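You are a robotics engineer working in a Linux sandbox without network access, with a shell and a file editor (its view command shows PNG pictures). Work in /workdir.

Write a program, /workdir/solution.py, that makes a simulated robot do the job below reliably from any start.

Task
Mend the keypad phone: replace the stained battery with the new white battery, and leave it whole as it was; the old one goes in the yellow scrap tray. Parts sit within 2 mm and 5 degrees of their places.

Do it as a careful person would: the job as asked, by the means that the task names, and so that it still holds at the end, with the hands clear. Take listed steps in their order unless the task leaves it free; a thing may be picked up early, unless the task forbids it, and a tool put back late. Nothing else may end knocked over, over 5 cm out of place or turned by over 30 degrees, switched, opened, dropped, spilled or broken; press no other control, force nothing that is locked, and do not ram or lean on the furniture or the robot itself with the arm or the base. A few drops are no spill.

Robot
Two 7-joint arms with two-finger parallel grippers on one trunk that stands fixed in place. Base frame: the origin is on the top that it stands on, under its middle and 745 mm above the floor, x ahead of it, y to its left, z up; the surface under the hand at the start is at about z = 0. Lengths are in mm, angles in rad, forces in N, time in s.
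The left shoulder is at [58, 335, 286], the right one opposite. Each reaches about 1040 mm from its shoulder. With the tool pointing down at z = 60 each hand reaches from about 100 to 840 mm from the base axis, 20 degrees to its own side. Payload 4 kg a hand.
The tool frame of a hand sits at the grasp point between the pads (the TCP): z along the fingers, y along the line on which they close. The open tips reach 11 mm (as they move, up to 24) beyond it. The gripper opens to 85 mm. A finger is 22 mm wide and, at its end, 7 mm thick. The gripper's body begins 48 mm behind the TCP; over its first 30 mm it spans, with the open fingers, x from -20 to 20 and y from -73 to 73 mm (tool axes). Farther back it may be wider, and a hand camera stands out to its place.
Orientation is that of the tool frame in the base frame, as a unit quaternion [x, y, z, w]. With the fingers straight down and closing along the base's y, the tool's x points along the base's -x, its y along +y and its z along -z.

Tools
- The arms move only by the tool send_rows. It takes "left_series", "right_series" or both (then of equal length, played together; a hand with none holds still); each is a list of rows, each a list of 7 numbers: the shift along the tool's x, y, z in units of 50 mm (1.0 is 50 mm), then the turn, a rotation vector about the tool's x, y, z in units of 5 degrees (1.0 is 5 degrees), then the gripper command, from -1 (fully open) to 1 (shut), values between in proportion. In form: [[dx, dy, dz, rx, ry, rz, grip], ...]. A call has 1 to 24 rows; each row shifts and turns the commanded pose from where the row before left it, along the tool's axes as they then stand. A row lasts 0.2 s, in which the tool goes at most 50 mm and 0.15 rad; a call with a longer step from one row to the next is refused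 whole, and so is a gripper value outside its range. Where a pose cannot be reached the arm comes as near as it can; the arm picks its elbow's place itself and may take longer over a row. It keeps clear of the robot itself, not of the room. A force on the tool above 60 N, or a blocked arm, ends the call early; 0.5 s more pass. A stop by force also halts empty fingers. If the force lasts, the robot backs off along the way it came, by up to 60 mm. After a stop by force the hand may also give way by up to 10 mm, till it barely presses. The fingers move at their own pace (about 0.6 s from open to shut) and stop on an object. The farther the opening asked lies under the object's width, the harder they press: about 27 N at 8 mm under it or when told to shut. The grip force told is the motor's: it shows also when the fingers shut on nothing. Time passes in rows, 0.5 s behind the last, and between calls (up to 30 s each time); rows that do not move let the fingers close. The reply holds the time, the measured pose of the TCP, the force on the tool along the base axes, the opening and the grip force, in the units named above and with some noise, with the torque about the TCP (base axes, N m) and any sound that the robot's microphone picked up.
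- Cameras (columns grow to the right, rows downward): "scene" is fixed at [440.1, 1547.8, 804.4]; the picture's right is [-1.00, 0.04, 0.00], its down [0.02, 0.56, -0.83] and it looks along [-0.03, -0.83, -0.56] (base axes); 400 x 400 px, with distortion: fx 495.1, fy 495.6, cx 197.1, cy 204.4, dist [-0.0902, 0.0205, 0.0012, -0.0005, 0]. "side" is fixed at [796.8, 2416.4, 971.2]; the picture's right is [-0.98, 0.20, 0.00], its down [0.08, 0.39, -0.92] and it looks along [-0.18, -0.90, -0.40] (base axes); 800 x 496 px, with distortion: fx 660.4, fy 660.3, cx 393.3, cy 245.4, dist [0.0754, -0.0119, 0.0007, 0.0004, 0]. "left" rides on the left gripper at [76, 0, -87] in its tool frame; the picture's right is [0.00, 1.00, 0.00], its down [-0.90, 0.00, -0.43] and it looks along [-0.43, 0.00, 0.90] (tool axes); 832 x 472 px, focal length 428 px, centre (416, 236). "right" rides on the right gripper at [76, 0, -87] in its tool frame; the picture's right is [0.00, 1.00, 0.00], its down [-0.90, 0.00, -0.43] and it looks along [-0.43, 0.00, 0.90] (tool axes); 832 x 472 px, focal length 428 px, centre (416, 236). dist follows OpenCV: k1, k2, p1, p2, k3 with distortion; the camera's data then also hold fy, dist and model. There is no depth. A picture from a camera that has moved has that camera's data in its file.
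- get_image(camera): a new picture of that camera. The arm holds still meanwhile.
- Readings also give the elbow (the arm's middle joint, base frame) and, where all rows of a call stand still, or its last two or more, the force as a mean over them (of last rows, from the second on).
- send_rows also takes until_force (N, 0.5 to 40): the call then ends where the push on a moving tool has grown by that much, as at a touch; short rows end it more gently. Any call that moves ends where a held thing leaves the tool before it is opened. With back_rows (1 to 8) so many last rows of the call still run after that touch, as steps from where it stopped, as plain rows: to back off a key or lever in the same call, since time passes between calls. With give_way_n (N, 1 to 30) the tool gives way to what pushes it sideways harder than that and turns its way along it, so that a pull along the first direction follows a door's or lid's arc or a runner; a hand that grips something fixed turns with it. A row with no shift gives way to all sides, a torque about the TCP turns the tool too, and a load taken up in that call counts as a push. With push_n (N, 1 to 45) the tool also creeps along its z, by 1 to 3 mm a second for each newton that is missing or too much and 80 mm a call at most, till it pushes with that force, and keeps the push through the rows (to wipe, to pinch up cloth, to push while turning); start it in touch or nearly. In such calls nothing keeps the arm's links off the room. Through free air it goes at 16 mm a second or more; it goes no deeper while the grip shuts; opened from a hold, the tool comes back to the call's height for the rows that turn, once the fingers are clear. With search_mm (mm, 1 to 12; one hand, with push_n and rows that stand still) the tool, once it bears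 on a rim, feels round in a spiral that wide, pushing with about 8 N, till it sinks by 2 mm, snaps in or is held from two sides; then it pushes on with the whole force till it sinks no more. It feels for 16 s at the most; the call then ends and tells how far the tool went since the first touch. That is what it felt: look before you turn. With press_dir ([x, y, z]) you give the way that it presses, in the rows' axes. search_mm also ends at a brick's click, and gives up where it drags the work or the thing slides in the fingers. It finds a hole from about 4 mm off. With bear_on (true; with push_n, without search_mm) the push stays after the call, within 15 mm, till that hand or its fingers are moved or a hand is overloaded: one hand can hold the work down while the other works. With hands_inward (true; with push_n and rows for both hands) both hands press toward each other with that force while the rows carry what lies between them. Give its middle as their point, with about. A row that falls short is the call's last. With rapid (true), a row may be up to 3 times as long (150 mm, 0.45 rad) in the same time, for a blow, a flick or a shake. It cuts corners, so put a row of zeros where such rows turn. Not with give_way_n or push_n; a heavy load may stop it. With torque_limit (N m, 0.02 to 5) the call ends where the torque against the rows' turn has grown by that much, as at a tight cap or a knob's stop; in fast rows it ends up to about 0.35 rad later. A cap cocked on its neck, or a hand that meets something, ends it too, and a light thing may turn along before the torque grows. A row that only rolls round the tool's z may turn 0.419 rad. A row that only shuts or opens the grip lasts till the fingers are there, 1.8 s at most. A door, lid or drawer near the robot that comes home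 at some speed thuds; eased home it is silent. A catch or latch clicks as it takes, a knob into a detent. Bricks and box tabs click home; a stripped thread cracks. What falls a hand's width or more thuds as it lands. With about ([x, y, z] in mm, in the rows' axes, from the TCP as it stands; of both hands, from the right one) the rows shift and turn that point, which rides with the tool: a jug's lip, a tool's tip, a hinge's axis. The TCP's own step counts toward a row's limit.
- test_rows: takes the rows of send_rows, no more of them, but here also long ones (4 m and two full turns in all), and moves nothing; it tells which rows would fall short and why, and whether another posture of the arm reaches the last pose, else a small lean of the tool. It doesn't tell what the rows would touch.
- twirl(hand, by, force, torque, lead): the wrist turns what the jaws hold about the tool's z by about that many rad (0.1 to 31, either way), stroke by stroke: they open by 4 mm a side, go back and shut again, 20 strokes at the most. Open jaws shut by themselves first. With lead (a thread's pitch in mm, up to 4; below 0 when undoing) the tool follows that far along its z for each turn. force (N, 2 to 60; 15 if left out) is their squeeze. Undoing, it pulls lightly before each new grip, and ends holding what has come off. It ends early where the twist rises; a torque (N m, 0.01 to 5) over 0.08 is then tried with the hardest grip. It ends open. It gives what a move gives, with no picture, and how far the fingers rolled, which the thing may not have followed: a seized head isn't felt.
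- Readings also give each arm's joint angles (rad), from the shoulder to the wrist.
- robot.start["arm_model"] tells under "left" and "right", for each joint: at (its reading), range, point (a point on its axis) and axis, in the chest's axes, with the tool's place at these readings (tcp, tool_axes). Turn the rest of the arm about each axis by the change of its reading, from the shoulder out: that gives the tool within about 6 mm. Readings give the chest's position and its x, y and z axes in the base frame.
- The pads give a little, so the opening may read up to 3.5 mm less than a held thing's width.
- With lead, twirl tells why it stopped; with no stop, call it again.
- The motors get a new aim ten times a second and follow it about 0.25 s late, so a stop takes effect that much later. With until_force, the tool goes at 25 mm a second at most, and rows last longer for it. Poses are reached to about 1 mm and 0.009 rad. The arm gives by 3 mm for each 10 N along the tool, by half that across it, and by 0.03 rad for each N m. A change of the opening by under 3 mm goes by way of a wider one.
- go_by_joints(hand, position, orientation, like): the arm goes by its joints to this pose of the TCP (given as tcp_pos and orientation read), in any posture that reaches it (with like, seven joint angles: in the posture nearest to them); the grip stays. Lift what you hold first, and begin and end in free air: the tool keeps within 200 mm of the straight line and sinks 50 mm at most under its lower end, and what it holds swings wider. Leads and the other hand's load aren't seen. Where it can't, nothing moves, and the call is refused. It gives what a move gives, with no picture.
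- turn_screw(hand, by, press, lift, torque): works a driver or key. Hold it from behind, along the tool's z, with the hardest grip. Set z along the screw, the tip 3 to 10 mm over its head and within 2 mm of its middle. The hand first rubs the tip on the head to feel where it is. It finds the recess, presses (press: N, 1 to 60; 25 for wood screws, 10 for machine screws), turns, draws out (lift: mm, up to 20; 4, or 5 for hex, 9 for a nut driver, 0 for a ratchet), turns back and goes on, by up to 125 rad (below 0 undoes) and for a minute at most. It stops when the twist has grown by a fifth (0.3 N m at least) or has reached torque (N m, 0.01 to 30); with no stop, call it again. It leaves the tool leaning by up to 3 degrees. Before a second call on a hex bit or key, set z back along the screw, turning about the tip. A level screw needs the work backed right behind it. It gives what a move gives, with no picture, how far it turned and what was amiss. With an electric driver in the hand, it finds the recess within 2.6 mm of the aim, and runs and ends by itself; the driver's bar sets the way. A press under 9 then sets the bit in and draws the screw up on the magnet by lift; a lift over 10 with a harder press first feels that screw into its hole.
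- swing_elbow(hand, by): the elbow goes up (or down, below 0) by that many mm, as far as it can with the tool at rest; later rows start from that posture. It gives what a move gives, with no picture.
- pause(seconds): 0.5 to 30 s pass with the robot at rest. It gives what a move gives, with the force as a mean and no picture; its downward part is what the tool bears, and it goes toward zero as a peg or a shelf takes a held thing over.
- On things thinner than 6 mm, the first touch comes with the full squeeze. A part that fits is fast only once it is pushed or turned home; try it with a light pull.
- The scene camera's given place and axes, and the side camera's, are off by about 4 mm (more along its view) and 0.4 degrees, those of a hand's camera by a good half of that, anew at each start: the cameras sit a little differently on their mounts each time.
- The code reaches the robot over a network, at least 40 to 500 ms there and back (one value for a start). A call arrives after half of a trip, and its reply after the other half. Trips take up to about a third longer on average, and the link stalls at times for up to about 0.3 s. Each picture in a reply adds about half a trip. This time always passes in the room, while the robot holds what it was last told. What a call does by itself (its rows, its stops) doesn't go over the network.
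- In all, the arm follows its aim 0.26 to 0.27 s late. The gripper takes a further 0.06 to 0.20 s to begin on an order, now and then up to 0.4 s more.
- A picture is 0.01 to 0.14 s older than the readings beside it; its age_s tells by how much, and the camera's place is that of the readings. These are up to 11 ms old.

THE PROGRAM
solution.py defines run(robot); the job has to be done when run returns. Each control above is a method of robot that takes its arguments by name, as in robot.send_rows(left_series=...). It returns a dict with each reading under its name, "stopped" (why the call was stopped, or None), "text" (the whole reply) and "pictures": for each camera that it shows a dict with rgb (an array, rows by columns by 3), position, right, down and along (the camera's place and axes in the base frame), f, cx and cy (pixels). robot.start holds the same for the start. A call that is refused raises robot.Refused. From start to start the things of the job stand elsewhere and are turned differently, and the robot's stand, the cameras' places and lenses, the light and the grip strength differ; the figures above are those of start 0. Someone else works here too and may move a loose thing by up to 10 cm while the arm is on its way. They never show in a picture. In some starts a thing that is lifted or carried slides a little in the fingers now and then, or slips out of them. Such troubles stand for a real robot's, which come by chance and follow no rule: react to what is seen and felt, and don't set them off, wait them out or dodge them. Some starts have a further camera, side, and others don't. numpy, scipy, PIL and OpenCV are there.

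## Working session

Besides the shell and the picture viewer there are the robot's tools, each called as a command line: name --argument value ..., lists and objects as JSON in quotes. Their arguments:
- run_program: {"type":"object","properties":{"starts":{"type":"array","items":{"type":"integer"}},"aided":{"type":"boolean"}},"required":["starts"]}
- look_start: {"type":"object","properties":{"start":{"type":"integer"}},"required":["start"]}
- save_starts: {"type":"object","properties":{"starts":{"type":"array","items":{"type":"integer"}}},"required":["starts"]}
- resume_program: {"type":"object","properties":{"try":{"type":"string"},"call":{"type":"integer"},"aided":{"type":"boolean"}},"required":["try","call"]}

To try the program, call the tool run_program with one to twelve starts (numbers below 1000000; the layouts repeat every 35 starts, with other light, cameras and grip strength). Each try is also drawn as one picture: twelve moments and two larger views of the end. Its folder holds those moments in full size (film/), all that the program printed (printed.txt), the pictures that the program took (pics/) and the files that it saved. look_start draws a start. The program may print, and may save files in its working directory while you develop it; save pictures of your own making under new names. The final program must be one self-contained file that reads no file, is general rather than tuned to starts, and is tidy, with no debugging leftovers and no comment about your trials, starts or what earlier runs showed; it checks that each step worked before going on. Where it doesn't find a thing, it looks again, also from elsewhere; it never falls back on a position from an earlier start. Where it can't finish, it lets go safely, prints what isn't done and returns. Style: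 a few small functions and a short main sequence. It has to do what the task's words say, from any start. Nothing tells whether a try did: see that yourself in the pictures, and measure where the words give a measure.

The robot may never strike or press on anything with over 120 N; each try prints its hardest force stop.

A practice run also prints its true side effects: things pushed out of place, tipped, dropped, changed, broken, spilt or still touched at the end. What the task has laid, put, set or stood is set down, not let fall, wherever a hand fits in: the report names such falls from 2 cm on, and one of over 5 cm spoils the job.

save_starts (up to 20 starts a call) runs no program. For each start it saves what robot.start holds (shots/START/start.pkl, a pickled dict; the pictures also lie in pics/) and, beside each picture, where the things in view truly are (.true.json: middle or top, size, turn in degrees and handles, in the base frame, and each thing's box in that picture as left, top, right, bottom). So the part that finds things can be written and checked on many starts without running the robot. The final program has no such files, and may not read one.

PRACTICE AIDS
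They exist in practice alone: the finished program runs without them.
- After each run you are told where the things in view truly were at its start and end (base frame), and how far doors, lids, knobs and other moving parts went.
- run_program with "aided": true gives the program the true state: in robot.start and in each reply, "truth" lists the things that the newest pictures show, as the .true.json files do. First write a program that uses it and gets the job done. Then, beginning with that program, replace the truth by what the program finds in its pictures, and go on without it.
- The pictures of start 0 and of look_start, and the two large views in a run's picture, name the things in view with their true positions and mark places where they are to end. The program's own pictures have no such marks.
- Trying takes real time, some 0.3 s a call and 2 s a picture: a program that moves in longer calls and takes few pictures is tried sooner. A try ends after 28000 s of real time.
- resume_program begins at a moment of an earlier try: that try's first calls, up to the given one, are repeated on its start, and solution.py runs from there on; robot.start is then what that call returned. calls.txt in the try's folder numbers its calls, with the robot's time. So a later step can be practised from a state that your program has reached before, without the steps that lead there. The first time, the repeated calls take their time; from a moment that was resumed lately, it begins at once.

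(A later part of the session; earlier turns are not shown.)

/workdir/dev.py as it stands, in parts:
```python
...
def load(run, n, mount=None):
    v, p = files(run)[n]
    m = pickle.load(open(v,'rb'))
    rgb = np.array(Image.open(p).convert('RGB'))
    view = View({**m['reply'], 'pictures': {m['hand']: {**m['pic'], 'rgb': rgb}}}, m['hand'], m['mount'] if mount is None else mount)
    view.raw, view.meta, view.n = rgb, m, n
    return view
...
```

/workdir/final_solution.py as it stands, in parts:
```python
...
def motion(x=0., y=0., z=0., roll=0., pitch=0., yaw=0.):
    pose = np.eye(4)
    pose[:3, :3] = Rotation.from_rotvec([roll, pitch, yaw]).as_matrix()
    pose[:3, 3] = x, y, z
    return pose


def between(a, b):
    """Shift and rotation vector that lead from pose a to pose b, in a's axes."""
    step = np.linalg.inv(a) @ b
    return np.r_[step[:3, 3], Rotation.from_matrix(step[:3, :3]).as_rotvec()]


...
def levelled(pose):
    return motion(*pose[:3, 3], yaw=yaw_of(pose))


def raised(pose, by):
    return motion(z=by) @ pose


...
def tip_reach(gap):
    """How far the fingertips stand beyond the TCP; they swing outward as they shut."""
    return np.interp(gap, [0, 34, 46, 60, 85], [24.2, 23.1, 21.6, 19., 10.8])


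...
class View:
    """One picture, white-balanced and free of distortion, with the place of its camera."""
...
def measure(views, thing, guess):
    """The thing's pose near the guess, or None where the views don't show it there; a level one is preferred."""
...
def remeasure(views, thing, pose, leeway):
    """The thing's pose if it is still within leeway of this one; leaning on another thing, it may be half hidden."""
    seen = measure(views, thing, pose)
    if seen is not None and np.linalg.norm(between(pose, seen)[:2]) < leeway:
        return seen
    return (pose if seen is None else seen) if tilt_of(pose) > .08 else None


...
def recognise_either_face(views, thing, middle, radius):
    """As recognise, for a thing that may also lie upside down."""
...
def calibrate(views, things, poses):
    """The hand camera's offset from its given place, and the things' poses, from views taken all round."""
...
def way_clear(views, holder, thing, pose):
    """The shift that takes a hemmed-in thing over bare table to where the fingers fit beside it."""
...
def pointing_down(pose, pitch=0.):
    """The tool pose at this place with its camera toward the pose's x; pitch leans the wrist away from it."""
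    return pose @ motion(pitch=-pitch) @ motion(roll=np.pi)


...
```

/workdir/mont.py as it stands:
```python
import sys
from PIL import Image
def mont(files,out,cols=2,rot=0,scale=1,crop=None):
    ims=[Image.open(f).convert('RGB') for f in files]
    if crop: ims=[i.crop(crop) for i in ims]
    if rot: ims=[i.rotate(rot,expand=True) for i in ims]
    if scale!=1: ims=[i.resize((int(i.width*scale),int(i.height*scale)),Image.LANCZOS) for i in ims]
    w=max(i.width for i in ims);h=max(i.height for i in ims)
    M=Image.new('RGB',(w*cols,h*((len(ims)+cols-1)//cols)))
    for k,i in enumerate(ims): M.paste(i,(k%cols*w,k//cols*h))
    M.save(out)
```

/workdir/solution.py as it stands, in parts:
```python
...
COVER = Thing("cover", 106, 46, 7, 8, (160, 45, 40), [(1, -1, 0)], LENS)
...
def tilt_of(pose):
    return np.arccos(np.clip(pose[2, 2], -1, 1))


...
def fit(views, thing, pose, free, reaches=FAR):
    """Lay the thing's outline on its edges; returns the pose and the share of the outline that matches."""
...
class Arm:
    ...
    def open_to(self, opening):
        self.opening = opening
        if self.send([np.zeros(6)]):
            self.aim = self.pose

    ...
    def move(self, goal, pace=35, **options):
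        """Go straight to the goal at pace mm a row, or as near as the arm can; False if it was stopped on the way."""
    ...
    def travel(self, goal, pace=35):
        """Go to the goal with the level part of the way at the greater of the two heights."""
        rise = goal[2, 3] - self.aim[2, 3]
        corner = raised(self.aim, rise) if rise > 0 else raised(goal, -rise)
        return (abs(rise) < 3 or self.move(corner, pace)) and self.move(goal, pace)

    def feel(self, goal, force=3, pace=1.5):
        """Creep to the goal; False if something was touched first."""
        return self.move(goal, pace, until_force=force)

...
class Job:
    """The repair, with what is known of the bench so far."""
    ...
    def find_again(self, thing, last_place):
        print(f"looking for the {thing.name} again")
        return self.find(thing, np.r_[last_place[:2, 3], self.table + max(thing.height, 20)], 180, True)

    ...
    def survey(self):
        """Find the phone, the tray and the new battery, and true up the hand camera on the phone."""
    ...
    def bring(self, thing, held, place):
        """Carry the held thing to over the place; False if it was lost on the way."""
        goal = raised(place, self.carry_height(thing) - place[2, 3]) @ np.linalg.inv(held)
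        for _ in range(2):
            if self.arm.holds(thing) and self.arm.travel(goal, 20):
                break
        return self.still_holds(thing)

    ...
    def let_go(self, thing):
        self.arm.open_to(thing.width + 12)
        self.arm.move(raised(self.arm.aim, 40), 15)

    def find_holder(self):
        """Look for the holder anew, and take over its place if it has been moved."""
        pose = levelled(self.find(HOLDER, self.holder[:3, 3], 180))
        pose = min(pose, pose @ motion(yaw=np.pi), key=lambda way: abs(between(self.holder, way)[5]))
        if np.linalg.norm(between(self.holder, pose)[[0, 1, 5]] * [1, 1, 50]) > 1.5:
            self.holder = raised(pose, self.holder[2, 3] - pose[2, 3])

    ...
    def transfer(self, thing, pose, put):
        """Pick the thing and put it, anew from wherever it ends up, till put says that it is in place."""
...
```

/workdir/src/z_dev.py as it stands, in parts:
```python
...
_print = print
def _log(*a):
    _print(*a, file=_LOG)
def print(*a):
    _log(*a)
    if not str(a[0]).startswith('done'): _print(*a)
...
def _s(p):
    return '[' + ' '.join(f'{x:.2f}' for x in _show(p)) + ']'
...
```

View /workdir/v1.png

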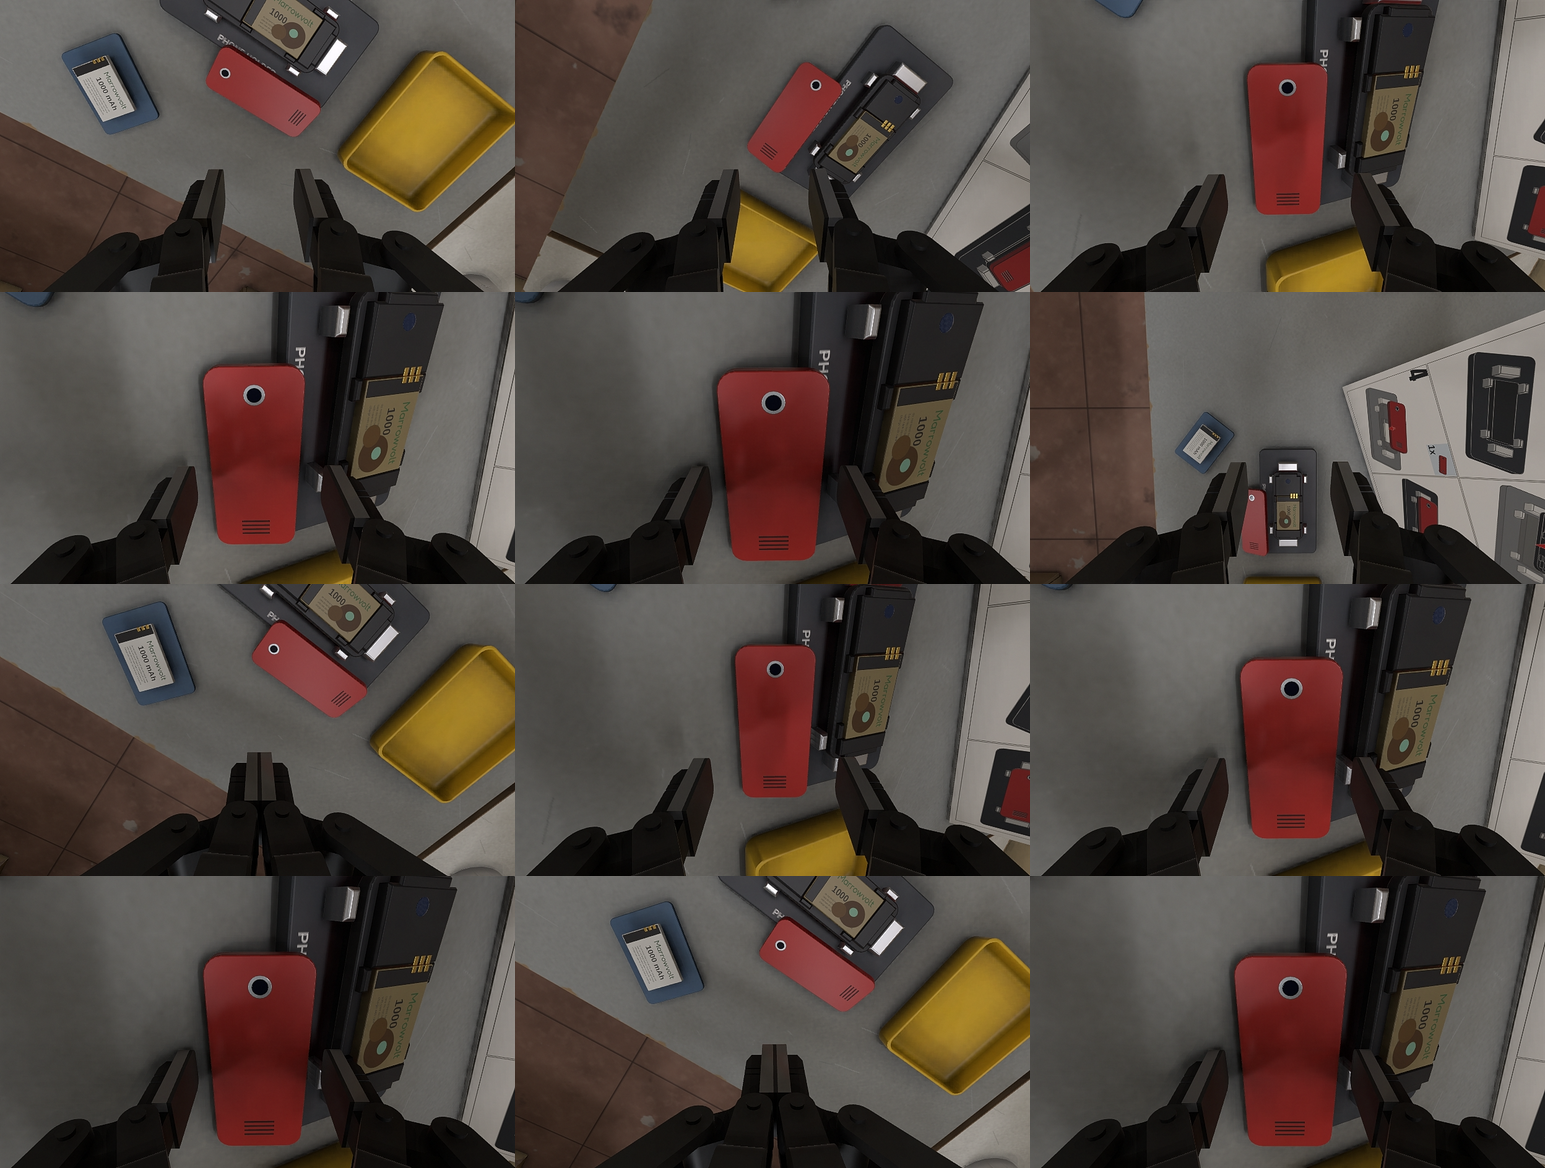

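```bash
cd /workdir && cat > recon.py <<'E'
import json, numpy as np, importlib.util, sys
from PIL import Image
spec=importlib.util.spec_from_file_location('S','final_solution.py' if len(sys.argv)<2 or not sys.argv[1].endswith('.py') else sys.argv[1]); S=importlib.util.module_from_spec(spec); spec.loader.exec_module(S)
from scipy.spatial.transform import Rotation as R
np.set_printoptions(precision=2,suppress=True,linewidth=200)
def show(p): return None if p is None else np.r_[p[:3,3],np.degrees(R.from_matrix(p[:3,:3]).as_euler('xyz'))]
def campose(j):
    c=np.eye(4); c[:3]=np.transpose([j[k] for k in('right','down','along','position')]); return c
def nominal(run,hand='left'):
    j=json.load(open(f'runs/{run}/pics/000_{hand}.json'))
    c=campose(j); t=np.eye(4); t[:3,:3]=R.from_quat([0,1,0,0]).as_matrix()
    m=np.eye(4); m[:3,:3]=t[:3,:3].T@c[:3,:3]; m[:3,3]=[76,0,-87]
    return m
def view(run,n,gap=60,mount=np.eye(4),hand='left'):
    j=json.load(open(f'runs/{run}/pics/{n:03d}_{hand}.json'))
    j['rgb']=np.array(Image.open(f'runs/{run}/pics/{n:03d}_{hand}.png').convert('RGB'))
    tool=campose(j)@np.linalg.inv(nominal(run,hand))
    rep={'pictures':{hand:j},hand+'_orientation':R.from_matrix(tool[:3,:3]).as_quat(),hand+'_tcp_pos':tool[:3,3],hand+'_finger_gap':gap}
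    return S.View(rep,hand,mount)
def calib(run,ns,guess):
    vs=[view(run,n,85) for n in ns]
    c=S.measure(vs[-2:],S.COVER,guess)
    c=S.levelled(c if c is not None else guess)
    return S.calibrate(vs,(S.COVER,S.HOLDER),(c,S.raised(c,-25)))
E
cat > t91.py <<'E'
from recon import *
run='036_start91'
m,(cov,hol)=calib(run,(14,19,23,28,32),S.motion(463,520,38,yaw=np.radians(45)))
print(show(m),show(cov),show(hol))
vs=[view(run,n,34,m) for n in (70,74)]
p=S.recognise_either_face(vs,S.COVER,np.array([400,530,20.]),180); print('found',show(p))
for trio,over,after in (((80,83,92),(99,103,106,109),(121,125,129)),((135,138,142),(149,152,155,159),(170,173,177)),((182,186,190),(196,200,203,206),(217,220,224))):
    views=[]
    for n,lee in zip(trio,(25,3,3)):
        v=view(run,n,60,m); views.append(v)
        q=S.remeasure(views if n!=trio[2] else [v],S.COVER,p,lee)
        if n!=trio[2]: p=q
        g=S.pointing_down(p@S.motion(0,0,-5))@S.motion(z=-S.tip_reach(46))
        print(n,show(q),'tool',show(v.tool),'off',S.between(g,v.tool))
    ov=[view(run,n,40,m) for n in over]
    print('shift',S.way_clear(ov,hol,S.COVER,p))
    vs=[view(run,n,0,m) for n in after]
    p=S.recognise_either_face(vs,S.COVER,np.array([400,530,20.]),180); print('found',show(p))
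E
python3 t91.py
```

```text
[-1.24  2.56  0.25  0.22  0.19  0.2 ] [463.26 520.27  38.78   0.     0.    45.15] [463.29 520.24  13.69   0.     0.    45.15]
found [398.56 541.18  15.04 -22.2    0.34  45.95]
80 [398.23 541.16  15.82 -21.39  -0.15  46.04] tool [382.12 559.29  76.94 157.72   0.26  45.74] off [  2.02  -0.23 -49.12  -0.02  -0.01   0.  ]
83 [398.28 541.15  15.72 -21.4   -0.13  46.03] tool [392.16 547.81  44.82 158.54  -0.31  45.67] off [  0.62   2.21 -13.79  -0.     0.     0.01]
92 [398.2  541.17  15.74 -21.43  -0.12  46.04] tool [393.92 545.64  32.78 158.24  -0.08  45.95] off [ 0.25  0.4  -1.57 -0.01 -0.    0.  ]
shift [-12.42  43.25   0.  ]
found [400.66 537.58  16.15 -24.26   0.14  46.85]
135 [400.45 537.91  16.31 -23.87  -0.09  46.86] tool [380.29 556.78  75.92 155.72  -0.06  47.  ] off [  0.08  -1.14 -49.08  -0.01   0.    -0.  ]
138 [400.33 537.86  16.51 -23.98  -0.08  46.85] tool [391.6  546.98  42.88 156.09  -0.29  46.98] off [  0.72  -0.79 -12.61   0.     0.    -0.  ]
142 [400.31 537.58  16.55 -23.81  -0.03  46.84] tool [395.25 542.62  32.55 155.55   0.04  46.99] off [ 0.02  0.16 -0.88 -0.01 -0.   -0.  ]
shift [-13.05  43.07   0.  ]
found [401.08 537.13  16.41 -25.1    0.11  47.04]
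182 [400.71 537.21  16.37 -24.56  -0.03  47.05] tool [380.1  557.18  74.66 154.71   0.09  47.24] off [  0.59  -1.87 -48.34  -0.01  -0.    -0.  ]
186 [400.54 537.31  16.72 -24.29   0.02  47.02] tool [390.7  547.34  43.04 155.07  -0.2   47.17] off [  0.63  -1.97 -13.16  -0.01   0.    -0.  ]
190 [400.43 537.05  16.84 -24.47   0.05  47.03] tool [395.42 542.62  32.98 155.79  -0.14  47.24] off [ 0.39 -0.03 -1.25  0.    0.   -0.  ]
shift [-13.17  43.03   0.  ]
found [401.12 536.62  15.82 -25.02   0.22  47.19]
```

```bash
cd /workdir && ls runs/036_start97/pics | grep png | tr '\n' ' '; echo; tail -n 75 runs/036_start97/calls.txt | tr '\n' ';'; cat src/y_beside.py; cat build.sh; cat scan.py
```

```text
000_left.png 000_right.png 000_scene.png 000_side.png 006_left.png 010_left.png 015_left.png 020_left.png 024_left.png 029_left.png 034_left.png 039_left.png 042_left.png 046_left.png 050_left.png 056_left.png 060_left.png 065_left.png 077_left.png 083_left.png 087_left.png 091_left.png 098_left.png 105_left.png 107_left.png 113_left.png 117_left.png 121_left.png 128_left.png 130_left.png 141_left.png 146_left.png 150_left.png 155_left.png 164_left.png 167_left.png 173_left.png 176_left.png 181_left.png 187_left.png 192_left.png 195_left.png 198_left.png 202_left.png 205_left.png 209_left.png 212_left.png 216_left.png 
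111 219.1 s send_rows;112 220.6 s send_rows;113 222.4 s send_rows;114 223.9 s send_rows;115 225.3 s pause;116 225.7 s get_image;117 227.3 s send_rows;118 229.1 s send_rows;119 230.2 s send_rows;120 231.6 s pause;121 232.1 s get_image;122 234.9 s send_rows;123 236.3 s pause;124 236.8 s get_image;125 239.3 s send_rows;126 240.4 s send_rows;127 241.6 s send_rows;128 243.0 s pause;129 243.4 s get_image;130 245.2 s send_rows;131 247.0 s send_rows;132 248.7 s send_rows;133 251.0 s send_rows;134 252.6 s send_rows;135 255.4 s send_rows;136 256.9 s pause;137 257.3 s get_image;138 261.0 s send_rows;139 262.4 s pause;140 262.9 s get_image;141 267.6 s send_rows;142 270.2 s send_rows;143 271.9 s send_rows;144 273.3 s pause;145 273.7 s get_image;146 276.9 s send_rows;147 278.4 s pause;148 278.8 s get_image;149 281.4 s send_rows;150 282.6 s send_rows;151 284.0 s pause;152 284.5 s get_image;153 286.4 s send_rows;154 288.3 s send_rows;155 289.8 s send_rows;156 291.6 s send_rows;157 293.1 s pause;158 293.6 s get_image;159 296.5 s send_rows;160 298.7 s send_rows;161 300.1 s pause;162 300.5 s get_image;163 302.3 s send_rows;164 303.8 s pause;165 304.2 s get_image;166 309.8 s send_rows;167 311.4 s pause;168 311.8 s get_image;169 319.7 s send_rows;170 321.1 s pause;171 321.5 s get_image;172 329.6 s send_rows;173 331.1 s pause;174 331.5 s get_image;175 339.3 s send_rows;176 340.7 s pause;177 341.1 s get_image;178 351.0 s send_rows;179 352.4 s pause;180 352.9 s get_image;181 357.4 s send_rows;182 358.8 s pause;183 359.2 s get_image;184 363.0 s send_rows;185 364.5 s send_rows;

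# ---- practice harness: lets go of each part once, close beside the holder
_rng = np.random.default_rng(int(_tm.time() * 1000) % 2**31)
_bring, _transfer = Job.bring, Job.transfer
def _transfer2(self, thing, pose, put):
    self.drop_next = True
    return _transfer(self, thing, pose, put)
def _bring2(self, thing, held, place):
    if self.drop_next:
        self.drop_next = False
        arm = self.arm
        goal = raised(place, self.carry_height(thing) - place[2, 3]) @ np.linalg.inv(held)
        path = arm.path(goal, 2)
        want = _rng.uniform(-6, 6)
        def _clear(tool):
            p = carry(np.linalg.inv(self.holder) @ tool @ held, outline(back_of(thing))[0])
            return (abs(p[:, :2]) - [85, 45]).max(1).min()
        at = min(path, key=lambda t: abs(_clear(t) - want))
        arm.move(at, 20)
        o = arm.opening
        arm.open_to(thing.width + 8)
        arm.open_to(o)
        _log('     DROPPED', thing.name, round(_clear(at), 1))
    return _bring(self, thing, held, place)
Job.bring, Job.transfer = _bring2, _transfer2
#!/bin/bash
cd /workdir
if [ "$1" = final ]; then cat src/a_vision.py src/b_job.py > solution.py; else cat src/a_vision.py src/b_job.py src/z_dev.py > solution.py; fi
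python3 -c "import ast;ast.parse(open('solution.py').read())" && wc -l solution.py
import sys, glob, re
for d in sorted(glob.glob(f'runs/{sys.argv[1]}_start*'), key=lambda d: int(d.split('start')[1])):
    L = open(d+'/log.txt').read().split('\n'); out = []; last = ''; fa = False; n = 0
    for l in L:
        m = re.match(r'\s+(\d+) ', l)
        if m: n = m[1]
        if 'find_again' in l and not fa: out.append(f'{n}:AGAIN')
        if m: fa = 'find_again' in l
        if 'left the tool' in l: out.append(f'{n}:LOST')
        if 'stopped' in l and 'TOUCH' not in l and 'left the tool' not in l: out.append(f'{n}:' + l[l.find('stopped'):][:90])
        if 'TOUCH' in l and ('close_in' in l or 'feel<pick' in l): out.append(f'{n}:TOUCH-pick')
        if 'heard' in l:
            h = re.findall(r"heard: ([^']*)", l)
            if h not in (['pop'], ['snap']): out.append(f'{n}:{h}')
        if 'short' in l: out.append(f'{n}:short')
        if 'INHAND' in l:
            a, b = [[float(x) for x in g.split()] for g in re.findall(r'\[(.*?)\]', l)]
            big = max(abs(x-y) for x, y in zip(a, b)) > 1.6
            out.append(f"{n}:in-{l.split()[1][0]}" + (f"(slid {[round(x-y,1) for x,y in zip(a,b)]})" if big else ''))
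        if 'DROPPED' in l: out.append(f'{n}:DROP-' + l.split()[1][0])
        if 'open_to<drag_clear' in l and 'gap 0' in l: out.append(f'{n}:DRAG')
        if 'FOUND' in l and abs(float(l.split('[')[1].split()[3])) > 90: out.append(f'{n}:UPSIDEDOWN-' + l.split()[1][0])
        if 'let_go<set_down<turn_over' in l and 'open_to' in l: out.append(f'{n}:TIPPED')
        if 'SEATED' in l and 'False' in l: out.append(f'{n}:NOTSEATED')
        if l.startswith('done'): out.append('|')
    print(d.split('start')[1], ' '.join(out), f'[{n}]')
```

View /workdir/runs/036_start97/film.png

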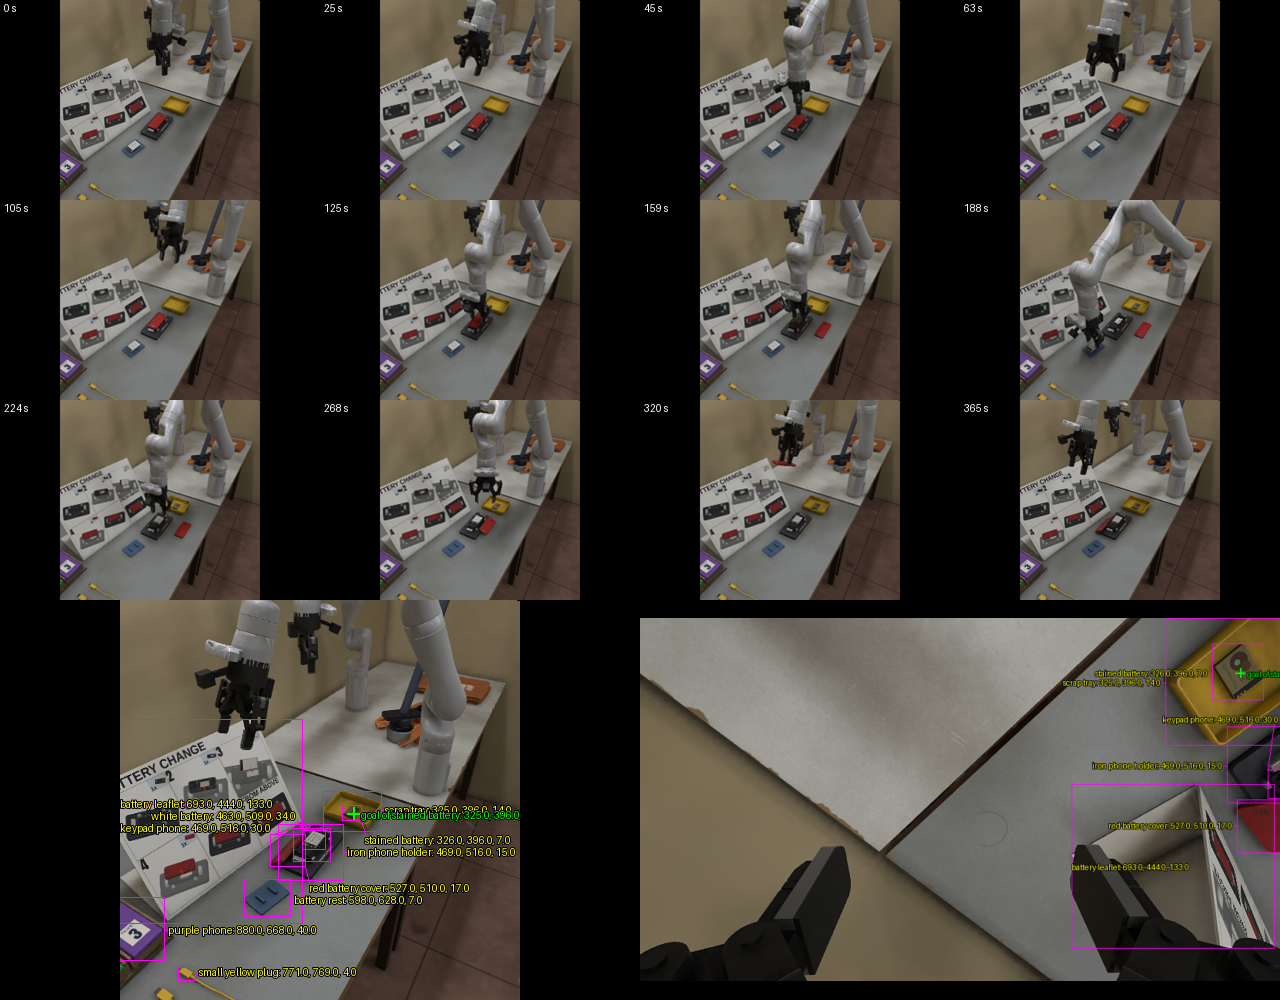

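```bash
cd /workdir && python3 -c "
from mont import mont
r='runs/036_start97/pics/'
mont([r+f'{n:03d}_left.png' for n in (167,173,176,181,187,192,195,198,202,205,209,216)],'v1.png',cols=3,scale=.62)
"
```

```text
(no output)
```

View /workdir/v1.png

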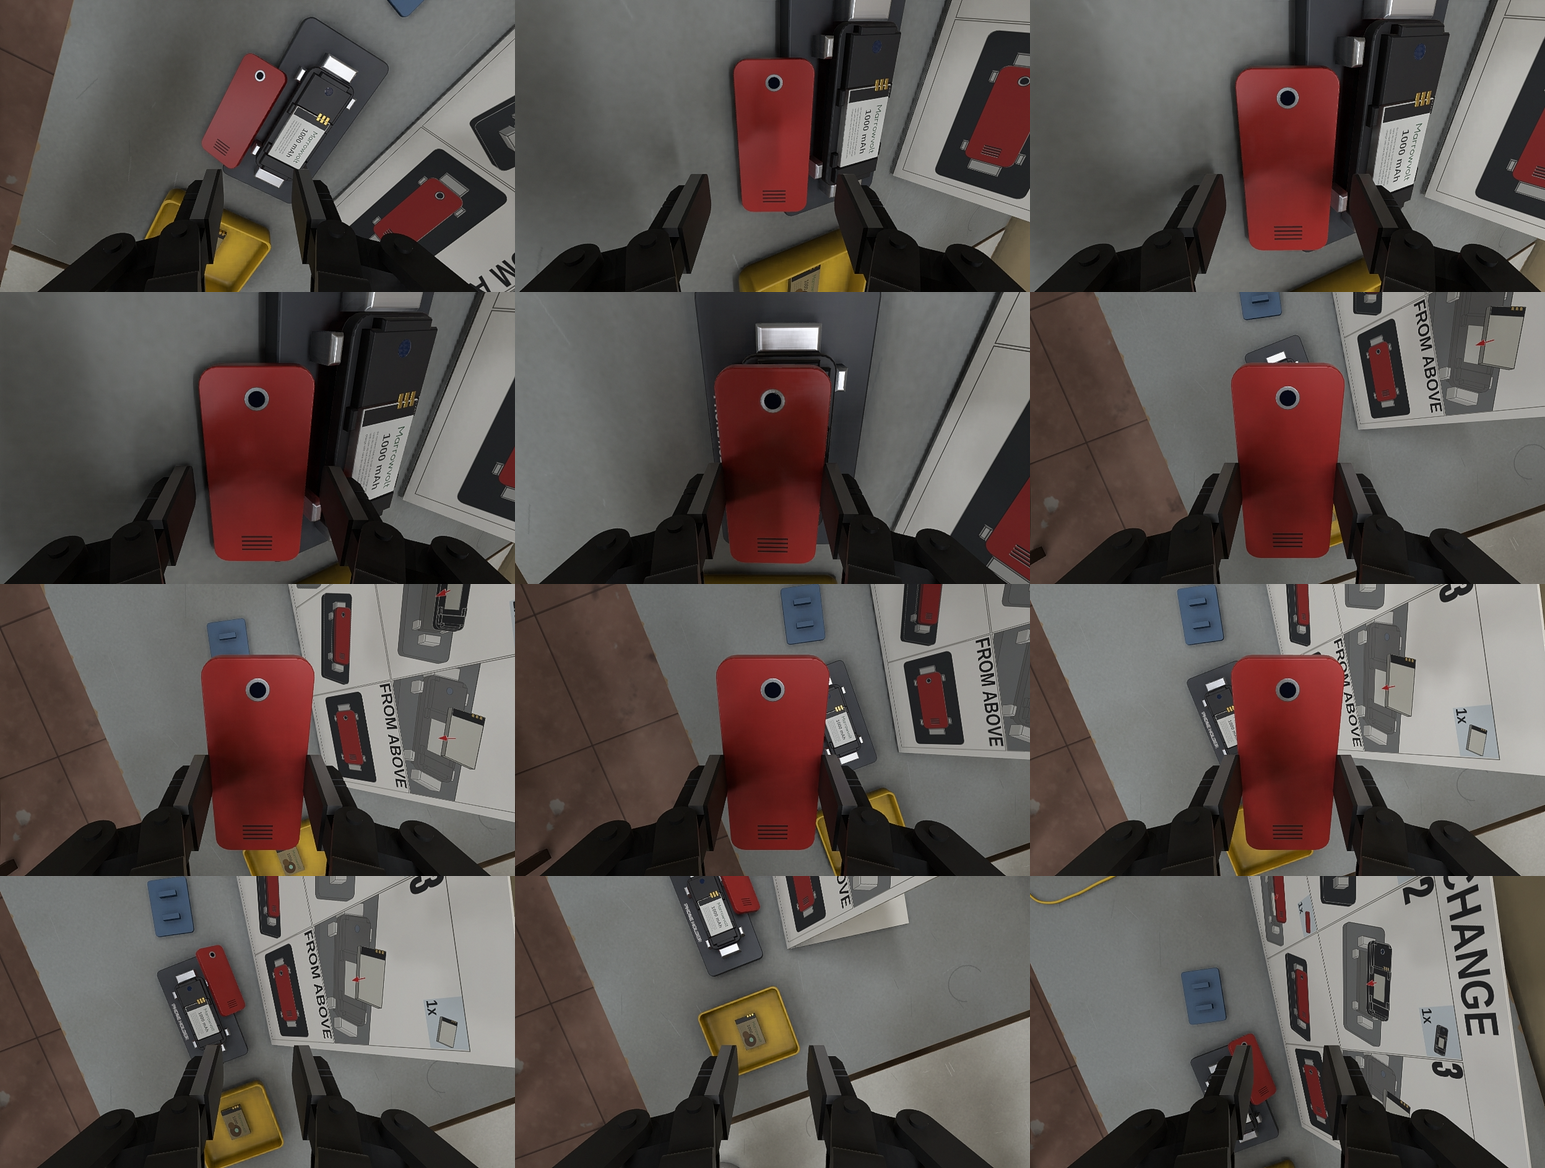

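```bash
cd /workdir && cat > t97.py <<'E'
from recon import *
run='036_start97'
m,(cov,hol)=calib(run,(15,20,24,29,34),S.motion(463,520,38,yaw=np.radians(45)))
print(show(m),show(cov),show(hol))
H=np.linalg.inv(hol)
vs=[view(run,n,34,m) for n in (164,167)]
p=S.recognise_either_face(vs,S.COVER,np.array([400,530,20.]),180); print('found',show(p),show(H@p))
print('holder',show(H@S.fit(vs,S.HOLDER,hol,S.FLAT)[0]))
views=[]
for n,lee in zip((173,176,181),(25,3,3)):
    v=view(run,n,60,m); views.append(v)
    q=S.remeasure(views if n!=181 else [v],S.COVER,p,lee)
    if n!=181: p=q
    g=S.pointing_down(p@S.motion(0,0,-5))@S.motion(z=-S.tip_reach(46))
    h,mt=S.fit([v],S.HOLDER,hol,S.FLAT)
    print(n,show(H@q),'off',S.between(g,v.tool),'holder',show(H@h),mt)
v=view(run,187,46,m)
for r in (S.NEAR,S.FAR,(16,8,4,2,1)):
    h,mt=S.fit([v],S.HOLDER,hol,S.FLAT,r); print(r,show(H@h),mt,show(h))
E
python3 t97.py
cat > src/y_lean.py <<'E'

# ---- practice harness: ways to drag a leaning cover
_rng = np.random.default_rng(int(_tm.time() * 1000) % 2**31)
def _state(job, guess):
    p = job.find_again(COVER, guess)
    return p, _s(np.linalg.inv(job.holder) @ p)
def _drag(job, pose, shift, kind):
    arm, thing = job.arm, COVER
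    aligned, push, pace, off, turn = kind
    base = (pose if aligned else levelled(pose @ motion(y=off))) @ motion(y=off if aligned else 0) @ motion(yaw=turn)
    tips = pointing_down(base) @ motion(z=-tip_reach(0))
    arm.travel(tips @ motion(z=-20))
    arm.open_to(0)
    if not arm.feel(tips @ motion(z=10), 3, 2.5):
        for part in range(3):
            arm.move(motion(*shift / 3) @ arm.aim, pace, push_n=push)
            arm.aim = arm.pose
            _log('     FORCE', np.linalg.inv(job.holder)[:3, :3] @ arm.readings[arm.hand + '_contact_force'], _s(np.linalg.inv(job.holder) @ arm.pose @ motion(z=tip_reach(0))))
    arm.move(raised(arm.aim, 30), 10)
_KINDS = [(0, 4, 2.5, 0, 0), (0, 8, 1.2, 0, 0), (1, 4, 2.5, 0, 0), (1, 8, 1.2, 0, 0), (0, 6, 1.5, 0, np.pi / 2), (0, 6, 1.5, 12, 0), (0, 6, 1.5, -12, 0)]
def run(robot):
    job = Job(robot); job.survey(); arm = job.arm
    side = np.sign(between(job.holder, job.spot)[1])
    pose = job.cover
    def drop(held):
        place = job.holder @ motion(_rng.uniform(-35, 20), side * _rng.uniform(51, 58), yaw=_rng.normal(0, .04))
        if job.bring(COVER, held, place):
            job.let_go(COVER)
        return True
    for trial in range(6):
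        job.transfer(COVER, pose, drop)
        pose, before = _state(job, arm.worksite)
        for k in _rng.permutation(len(_KINDS)):
            if tilt_of(pose) < .1 or pose[2, 2] < 0: break
            kind = list(_KINDS[k]); kind[3] *= side; kind[4] *= -side
            _drag(job, pose, job.holder[:3, :3] @ [0, side * 36, 0], kind)
            pose, after = _state(job, arm.worksite)
            _print('TRIAL', k, _KINDS[k], before, after); _log('TRIAL', k, _KINDS[k], before, after)
            before = after
        job.find_holder()
E
./build.sh && cat src/y_lean.py >> solution.py
```

```text
[ 0.33  2.2   1.97  0.03 -0.02  0.09] [462.98 519.24  38.48   0.     0.    44.85] [462.96 519.16  13.39   0.     0.    44.84]
found [416.33 540.95  17.03 -27.02  -0.16  45.22] [-17.71  48.34   3.64 -27.02  -0.16   0.38]
holder [ 1.27 -7.27  0.    0.    0.    0.28]
173 [-17.63  48.36   3.59 -26.85  -0.15   0.43] off [ -0.4   -1.21 -50.52  -0.     0.     0.  ] holder [ 0.64 -2.43  0.    0.    0.   -0.62] 0.391304347826087
176 [-17.88  48.46   3.74 -26.56  -0.14   0.43] off [ -1.56  -0.56 -13.9   -0.01  -0.     0.  ] holder [ 0.33 -7.85  0.    0.    0.    0.05] 0.3902439024390244
181 [-17.83  48.57   3.7  -26.59  -0.08   0.4 ] off [-1.2   0.2  -0.75  0.   -0.   -0.  ] holder [ 2.27 -1.41  0.    0.    0.    5.7 ] 0.125
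(4, 2, 1) [ 1.48  0.98  0.    0.    0.   -1.95] 0.1388888888888889 [463.32 520.9   13.39   0.     0.    42.89]
(8, 4, 2, 1) [ 1.28 -7.11  0.    0.    0.    0.38] 0.8421052631578947 [468.89 515.02  13.39   0.     0.    45.22]
(16, 8, 4, 2, 1) [-2.65 -7.13  0.    0.    0.    0.37] 0.625 [466.11 512.23  13.39   0.     0.    45.21]
938 solution.py
```

```bash
cd /workdir && cat >> t97.py <<'E'
for n in (130,141,146,150,155,164,167):
    v=view(run,n,46,m)
    for st in (hol,hol@S.motion(1.3,-7.2)):
        h,mt=S.fit([v],S.HOLDER,st,S.FLAT,S.NEAR); print(n,show(H@h),round(mt,2),end='   ')
    print('tool',show(H@v.tool))
E
python3 t97.py | tail -7; python3 -c "
from mont import mont
r='runs/036_start97/pics/'
mont([r+f'{n:03d}_left.png' for n in (141,146,155,164)],'v1.png',cols=2,scale=.7)
"
```

```text
130 [-0.38  0.08  0.    0.    0.    0.05] 0.94   130 [-0.59 -5.24  0.    0.    0.   -1.68] 0.39   tool [-11.4    0.35  58.34 179.79  -0.27   0.12]
141 [-0.12  0.29  0.    0.    0.    0.04] 1.0   141 [-0.14 -6.96  0.    0.    0.   -0.26] 0.46   tool [ -8.81   0.37  80.71 179.6    0.23   0.91]
146 [0. 0. 0. 0. 0. 0.] 0.0   146 [ 1.3 -7.2  0.   0.   0.   0. ] 0.0   tool [-39.22 116.71  59.31 179.58   0.23  -0.16]
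150 [0. 0. 0. 0. 0. 0.] 0.0   150 [ 1.3 -7.2  0.   0.   0.   0. ] 0.0   tool [-39.8  117.74  24.22 179.6    0.24  -0.17]
155 [0. 0. 0. 0. 0. 0.] 0.0   155 [ 1.3 -7.2  0.   0.   0.   0. ] 0.0   tool [-40.19 118.3   10.83 179.84  -0.21  -0.15]
164 [ 1.06 -0.22  0.    0.    0.    0.4 ] 0.3   164 [ 1.12 -7.16  0.    0.    0.    0.36] 0.77   tool [-10.55  35.09 156.84 179.61  -2.85 -62.29]
167 [ 1.48 -6.89  0.    0.    0.    0.58] 0.51   167 [ 1.47 -7.46  0.    0.    0.    0.36] 0.76   tool [-10.22  33.28 157.11 179.82  -2.96  29.21]
```

View /workdir/v1.png

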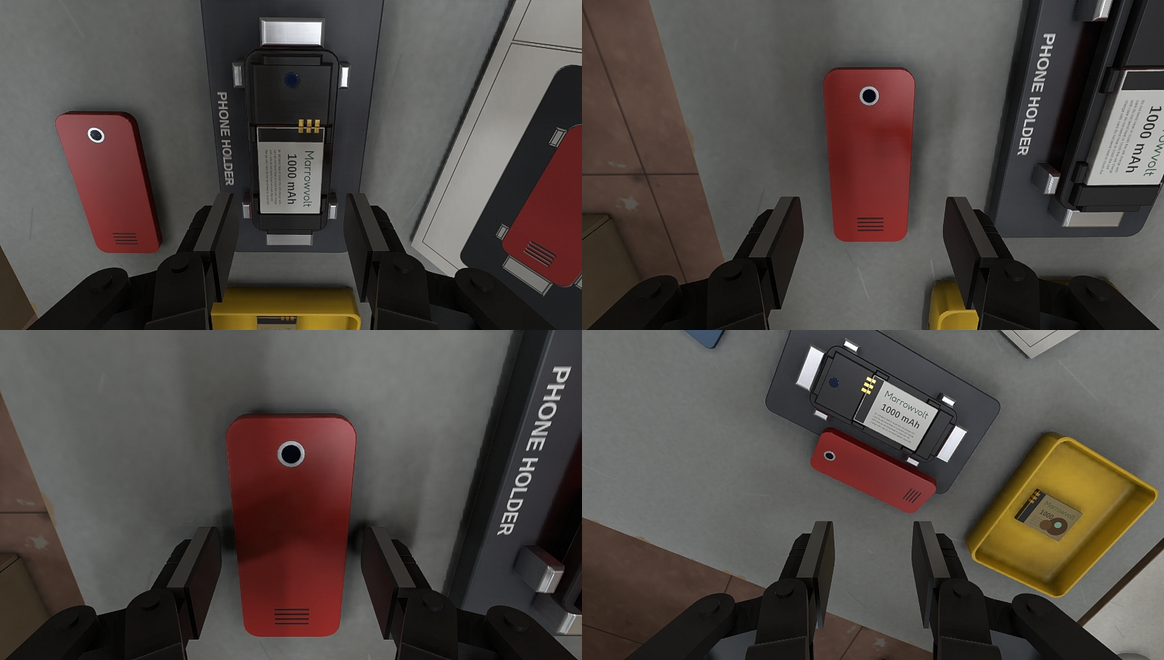

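run_program --starts '[91,97,2,3]' --aided true

```text
start 91: the program crashed; ended at 360 s after 136 calls; force stops 0; side effects: none; picture: runs/037_start91/film.png
truly, at the start (base frame, mm): white battery middle [435.0, 680.0, 16.0], turned -174.0 degrees; keypad phone middle [463.0, 520.0, 30.0], turned -135.0 degrees; red battery cover middle [463.0, 520.0, 35.0], turned -135.0 degrees; yellow scrap tray top [325.0, 396.0, 4.0], turned -135.0 degrees; iron phone holder middle [463.0, 520.0, 15.0], turned -135.0 degrees; battery rest middle [435.0, 680.0, 7.0], turned -174.0 degrees; battery leaflet middle [642.0, 357.0, 133.0], turned -117.0 degrees; scrap tray middle [325.0, 396.0, 14.0], turned -135.0 degrees; small yellow plug middle [771.0, 769.0, 4.0], turned -135.0 degrees
truly, at the end (base frame, mm): white battery middle [435.0, 680.0, 16.0], turned -174.0 degrees; keypad phone middle [463.0, 520.0, 30.0], turned -135.0 degrees; red battery cover middle [407.0, 577.0, 23.0], turned -135.0 degrees; stained battery middle [457.0, 513.0, 34.0], turned -135.0 degrees; yellow scrap tray top [325.0, 396.0, 4.0], turned -135.0 degrees; iron phone holder middle [463.0, 520.0, 15.0], turned -135.0 degrees; battery leaflet middle [642.0, 357.0, 133.0], turned -117.0 degrees; battery rest middle [435.0, 680.0, 7.0], turned -174.0 degrees; small yellow plug middle [771.0, 769.0, 4.0], turned -135.0 degrees; scrap tray middle [325.0, 396.0, 14.0], turned -135.0 degrees; purple phone middle [880.0, 668.0, 40.0], turned -135.0 degrees
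looking for the cover again
looking for the cover again
TRIAL 1 (0, 8, 1.2, 0, 0) [-0.23 57.57 3.70 -23.48 -1.57 -2.90] [0.29 58.27 3.56 -24.01 -1.02 -1.70]
looking for the cover again
TRIAL 3 (1, 8, 1.2, 0, 0) [0.29 58.27 3.56 -24.01 -1.02 -1.70] [1.66 60.42 2.54 -23.36 0.02 -0.01]
looking for the cover again
Traceback (most recent call last):
  File "solution.py", line 975, in run
    pose, after = _state(job, arm.worksite)
                  ~~~~~~^^^^^^^^^^^^^^^^^^^
  File "solution.py", line 943, in _state
    p = job.find_again(COVER, guess)
  File "solution.py", line 931, in _again2
    p = _again(self, thing, w); _log('     FOUND', thing.name, _s(p), _tr(thing)); return p
  File "solution.py", line 585, in find_again
    return self.find(thing, np.r_[last_place[:2, 3], self.table + max(thing.height, 20)], 180, True)
           ~~~~~~~~~^^^^^^^^^^^^^^^^^^^^^^^^^^^^^^^^^^^^^^^^^^^^^^^^^^^^^^^^^^^^^^^^^^^^^^^^^^^^^^^^
  File "solution.py", line 581, in find
    raise Unfinished(f"could not find the {thing.name}")
<run_path>.Unfinished: could not find the cover

start 97: the program crashed; ended at 562 s after 250 calls; force stops 0; side effects: none; picture: runs/037_start97/film.png
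truly, at the start (base frame, mm): white battery middle [598.0, 628.0, 16.0], turned -148.0 degrees; keypad phone middle [463.0, 520.0, 30.0], turned -135.0 degrees; red battery cover middle [463.0, 520.0, 35.0], turned -135.0 degrees; yellow scrap tray top [325.0, 396.0, 4.0], turned -135.0 degrees; iron phone holder middle [463.0, 520.0, 15.0], turned -135.0 degrees; battery leaflet middle [693.0, 444.0, 133.0], turned -143.0 degrees; scrap tray middle [325.0, 396.0, 14.0], turned -135.0 degrees; battery rest middle [598.0, 628.0, 7.0], turned -148.0 degrees
truly, at the end (base frame, mm): white battery middle [598.0, 628.0, 16.0], turned -148.0 degrees; keypad phone middle [463.0, 520.0, 30.0], turned -135.0 degrees; red battery cover middle [399.0, 619.0, 4.0], turned -133.0 degrees; stained battery middle [457.0, 513.0, 34.0], turned -135.0 degrees; yellow scrap tray top [325.0, 396.0, 4.0], turned -135.0 degrees; battery leaflet middle [693.0, 444.0, 133.0], turned -143.0 degrees; battery rest middle [598.0, 628.0, 7.0], turned -148.0 degrees; iron phone holder middle [463.0, 520.0, 15.0], turned -135.0 degrees; purple phone middle [880.0, 668.0, 40.0], turned -135.0 degrees; scrap tray middle [325.0, 396.0, 14.0], turned -135.0 degrees; small yellow plug middle [771.0, 769.0, 4.0], turned -135.0 degrees
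the cover slipped out of the fingers
looking for the cover again
looking for the cover again
TRIAL 5 (0, 6, 1.5, 12, 0) [5.64 15.51 27.74 -14.12 3.63 -0.29] [4.30 30.51 18.98 -32.38 0.26 -4.52]
looking for the cover again
TRIAL 0 (0, 4, 2.5, 0, 0) [4.30 30.51 18.98 -32.38 0.26 -4.52] [1.34 53.93 3.98 -28.90 -0.20 0.03]
looking for the cover again
TRIAL 4 (0, 6, 1.5, 0, 1.5707963267948966) [1.34 53.93 3.98 -28.90 -0.20 0.03] [1.44 56.01 3.55 -26.80 0.11 0.04]
looking for the cover again
TRIAL 1 (0, 8, 1.2, 0, 0) [1.44 56.01 3.55 -26.80 0.11 0.04] [1.44 57.18 3.32 -25.81 0.20 -0.02]
looking for the cover again
TRIAL 3 (1, 8, 1.2, 0, 0) [1.44 57.18 3.32 -25.81 0.20 -0.02] [1.35 56.97 3.30 -26.09 0.14 -0.02]
looking for the cover again
TRIAL 2 (1, 4, 2.5, 0, 0) [1.35 56.97 3.30 -26.09 0.14 -0.02] [1.42 58.03 3.09 -25.03 -0.08 -0.01]
looking for the cover again
TRIAL 6 (0, 6, 1.5, -12, 0) [1.42 58.03 3.09 -25.03 -0.08 -0.01] [1.58 58.46 2.52 -24.58 0.31 0.02]
looking for the cover again
looking for the cover again
TRIAL 5 (0, 6, 1.5, 12, 0) [-23.31 62.32 1.49 -21.46 0.54 0.87] [25.04 115.70 -6.60 0.00 0.00 1.97]
Traceback (most recent call last):
  File "solution.py", line 978, in run
    job.find_holder()
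    ~~~~~~~~~~~~~~~^^
  File "solution.py", line 714, in find_holder
    pose = levelled(self.find(HOLDER, self.holder[:3, 3], 180))
                    ~~~~~~~~~^^^^^^^^^^^^^^^^^^^^^^^^^^^^^^^^^
  File "solution.py", line 581, in find
    raise Unfinished(f"could not find the {thing.name}")
<run_path>.Unfinished: could not find the holder

start 2: the program crashed; ended at 325 s after 119 calls; force stops 0; side effects: none; picture: runs/037_start2/film.png
truly, at the start (base frame, mm): white battery middle [637.0, 618.0, 16.0], turned -100.0 degrees; keypad phone middle [463.0, 520.0, 30.0], turned -135.0 degrees; red battery cover middle [463.0, 520.0, 35.0], turned -135.0 degrees; yellow scrap tray top [325.0, 396.0, 4.0], turned -135.0 degrees; iron phone holder middle [463.0, 520.0, 15.0], turned -135.0 degrees; scrap tray middle [325.0, 396.0, 14.0], turned -135.0 degrees; battery leaflet middle [686.0, 350.0, 133.0], turned -138.0 degrees; battery rest middle [637.0, 618.0, 7.0], turned -100.0 degrees
truly, at the end (base frame, mm): white battery middle [637.0, 618.0, 16.0], turned -100.0 degrees; keypad phone middle [463.0, 520.0, 30.0], turned -135.0 degrees; red battery cover middle [414.0, 590.0, 23.0], turned -137.0 degrees; stained battery middle [457.0, 513.0, 34.0], turned -135.0 degrees; yellow scrap tray top [325.0, 396.0, 4.0], turned -135.0 degrees; battery rest middle [637.0, 618.0, 7.0], turned -100.0 degrees; iron phone holder middle [463.0, 520.0, 15.0], turned -135.0 degrees; battery leaflet middle [686.0, 350.0, 133.0], turned -138.0 degrees; scrap tray middle [325.0, 396.0, 14.0], turned -135.0 degrees; small yellow plug middle [771.0, 769.0, 4.0], turned -135.0 degrees; purple phone middle [880.0, 668.0, 40.0], turned -135.0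 degrees; yellow lead middle [700.0, 877.0, 2.0]; large yellow plug middle [808.0, 806.0, 5.0], turned -135.0 degrees
the cover slipped out of the fingers
looking for the cover again
looking for the cover again
TRIAL 1 (0, 8, 1.2, 0, 0) [14.34 63.73 1.25 -19.39 -0.47 -2.76] [14.51 64.04 1.37 -20.47 -0.73 -2.00]
looking for the cover again
Traceback (most recent call last):
  File "solution.py", line 975, in run
    pose, after = _state(job, arm.worksite)
                  ~~~~~~^^^^^^^^^^^^^^^^^^^
  File "solution.py", line 943, in _state
    p = job.find_again(COVER, guess)
  File "solution.py", line 931, in _again2
    p = _again(self, thing, w); _log('     FOUND', thing.name, _s(p), _tr(thing)); return p
  File "solution.py", line 585, in find_again
    return self.find(thing, np.r_[last_place[:2, 3], self.table + max(thing.height, 20)], 180, True)
           ~~~~~~~~~^^^^^^^^^^^^^^^^^^^^^^^^^^^^^^^^^^^^^^^^^^^^^^^^^^^^^^^^^^^^^^^^^^^^^^^^^^^^^^^^
  File "solution.py", line 581, in find
    raise Unfinished(f"could not find the {thing.name}")
<run_path>.Unfinished: could not find the cover

start 3: the program crashed; ended at 329 s after 121 calls; force stops 0; side effects: none; picture: runs/037_start3/film.png
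truly, at the start (base frame, mm): white battery middle [443.0, 658.0, 16.0], turned -149.0 degrees; keypad phone middle [463.0, 520.0, 30.0], turned -135.0 degrees; red battery cover middle [463.0, 520.0, 35.0], turned -135.0 degrees; yellow scrap tray top [325.0, 396.0, 4.0], turned -135.0 degrees; iron phone holder middle [463.0, 520.0, 15.0], turned -135.0 degrees; scrap tray middle [325.0, 396.0, 14.0], turned -135.0 degrees; battery rest middle [443.0, 658.0, 7.0], turned -149.0 degrees; battery leaflet middle [709.0, 423.0, 133.0], turned -123.0 degrees
truly, at the end (base frame, mm): white battery middle [443.0, 658.0, 16.0], turned -149.0 degrees; keypad phone middle [463.0, 520.0, 30.0], turned -135.0 degrees; red battery cover middle [400.0, 570.0, 23.0], turned -135.0 degrees; stained battery middle [456.0, 514.0, 34.0], turned -135.0 degrees; yellow scrap tray top [325.0, 396.0, 4.0], turned -135.0 degrees; battery leaflet middle [709.0, 423.0, 133.0], turned -123.0 degrees; iron phone holder middle [463.0, 520.0, 15.0], turned -135.0 degrees; battery rest middle [443.0, 658.0, 7.0], turned -149.0 degrees; small yellow plug middle [771.0, 769.0, 4.0], turned -135.0 degrees; scrap tray middle [325.0, 396.0, 14.0], turned -135.0 degrees; purple phone middle [880.0, 668.0, 40.0], turned -135.0 degrees
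looking for the cover again
looking for the cover again
TRIAL 2 (1, 4, 2.5, 0, 0) [-8.71 59.90 2.68 -23.14 -0.35 -0.52] [-8.25 60.67 3.34 -22.81 -0.40 -0.12]
looking for the cover again
Traceback (most recent call last):
  File "solution.py", line 975, in run
    pose, after = _state(job, arm.worksite)
                  ~~~~~~^^^^^^^^^^^^^^^^^^^
  File "solution.py", line 943, in _state
    p = job.find_again(COVER, guess)
  File "solution.py", line 931, in _again2
    p = _again(self, thing, w); _log('     FOUND', thing.name, _s(p), _tr(thing)); return p
  File "solution.py", line 585, in find_again
    return self.find(thing, np.r_[last_place[:2, 3], self.table + max(thing.height, 20)], 180, True)
           ~~~~~~~~~^^^^^^^^^^^^^^^^^^^^^^^^^^^^^^^^^^^^^^^^^^^^^^^^^^^^^^^^^^^^^^^^^^^^^^^^^^^^^^^^
  File "solution.py", line 581, in find
    raise Unfinished(f"could not find the {thing.name}")
<run_path>.Unfinished: could not find the cover
```

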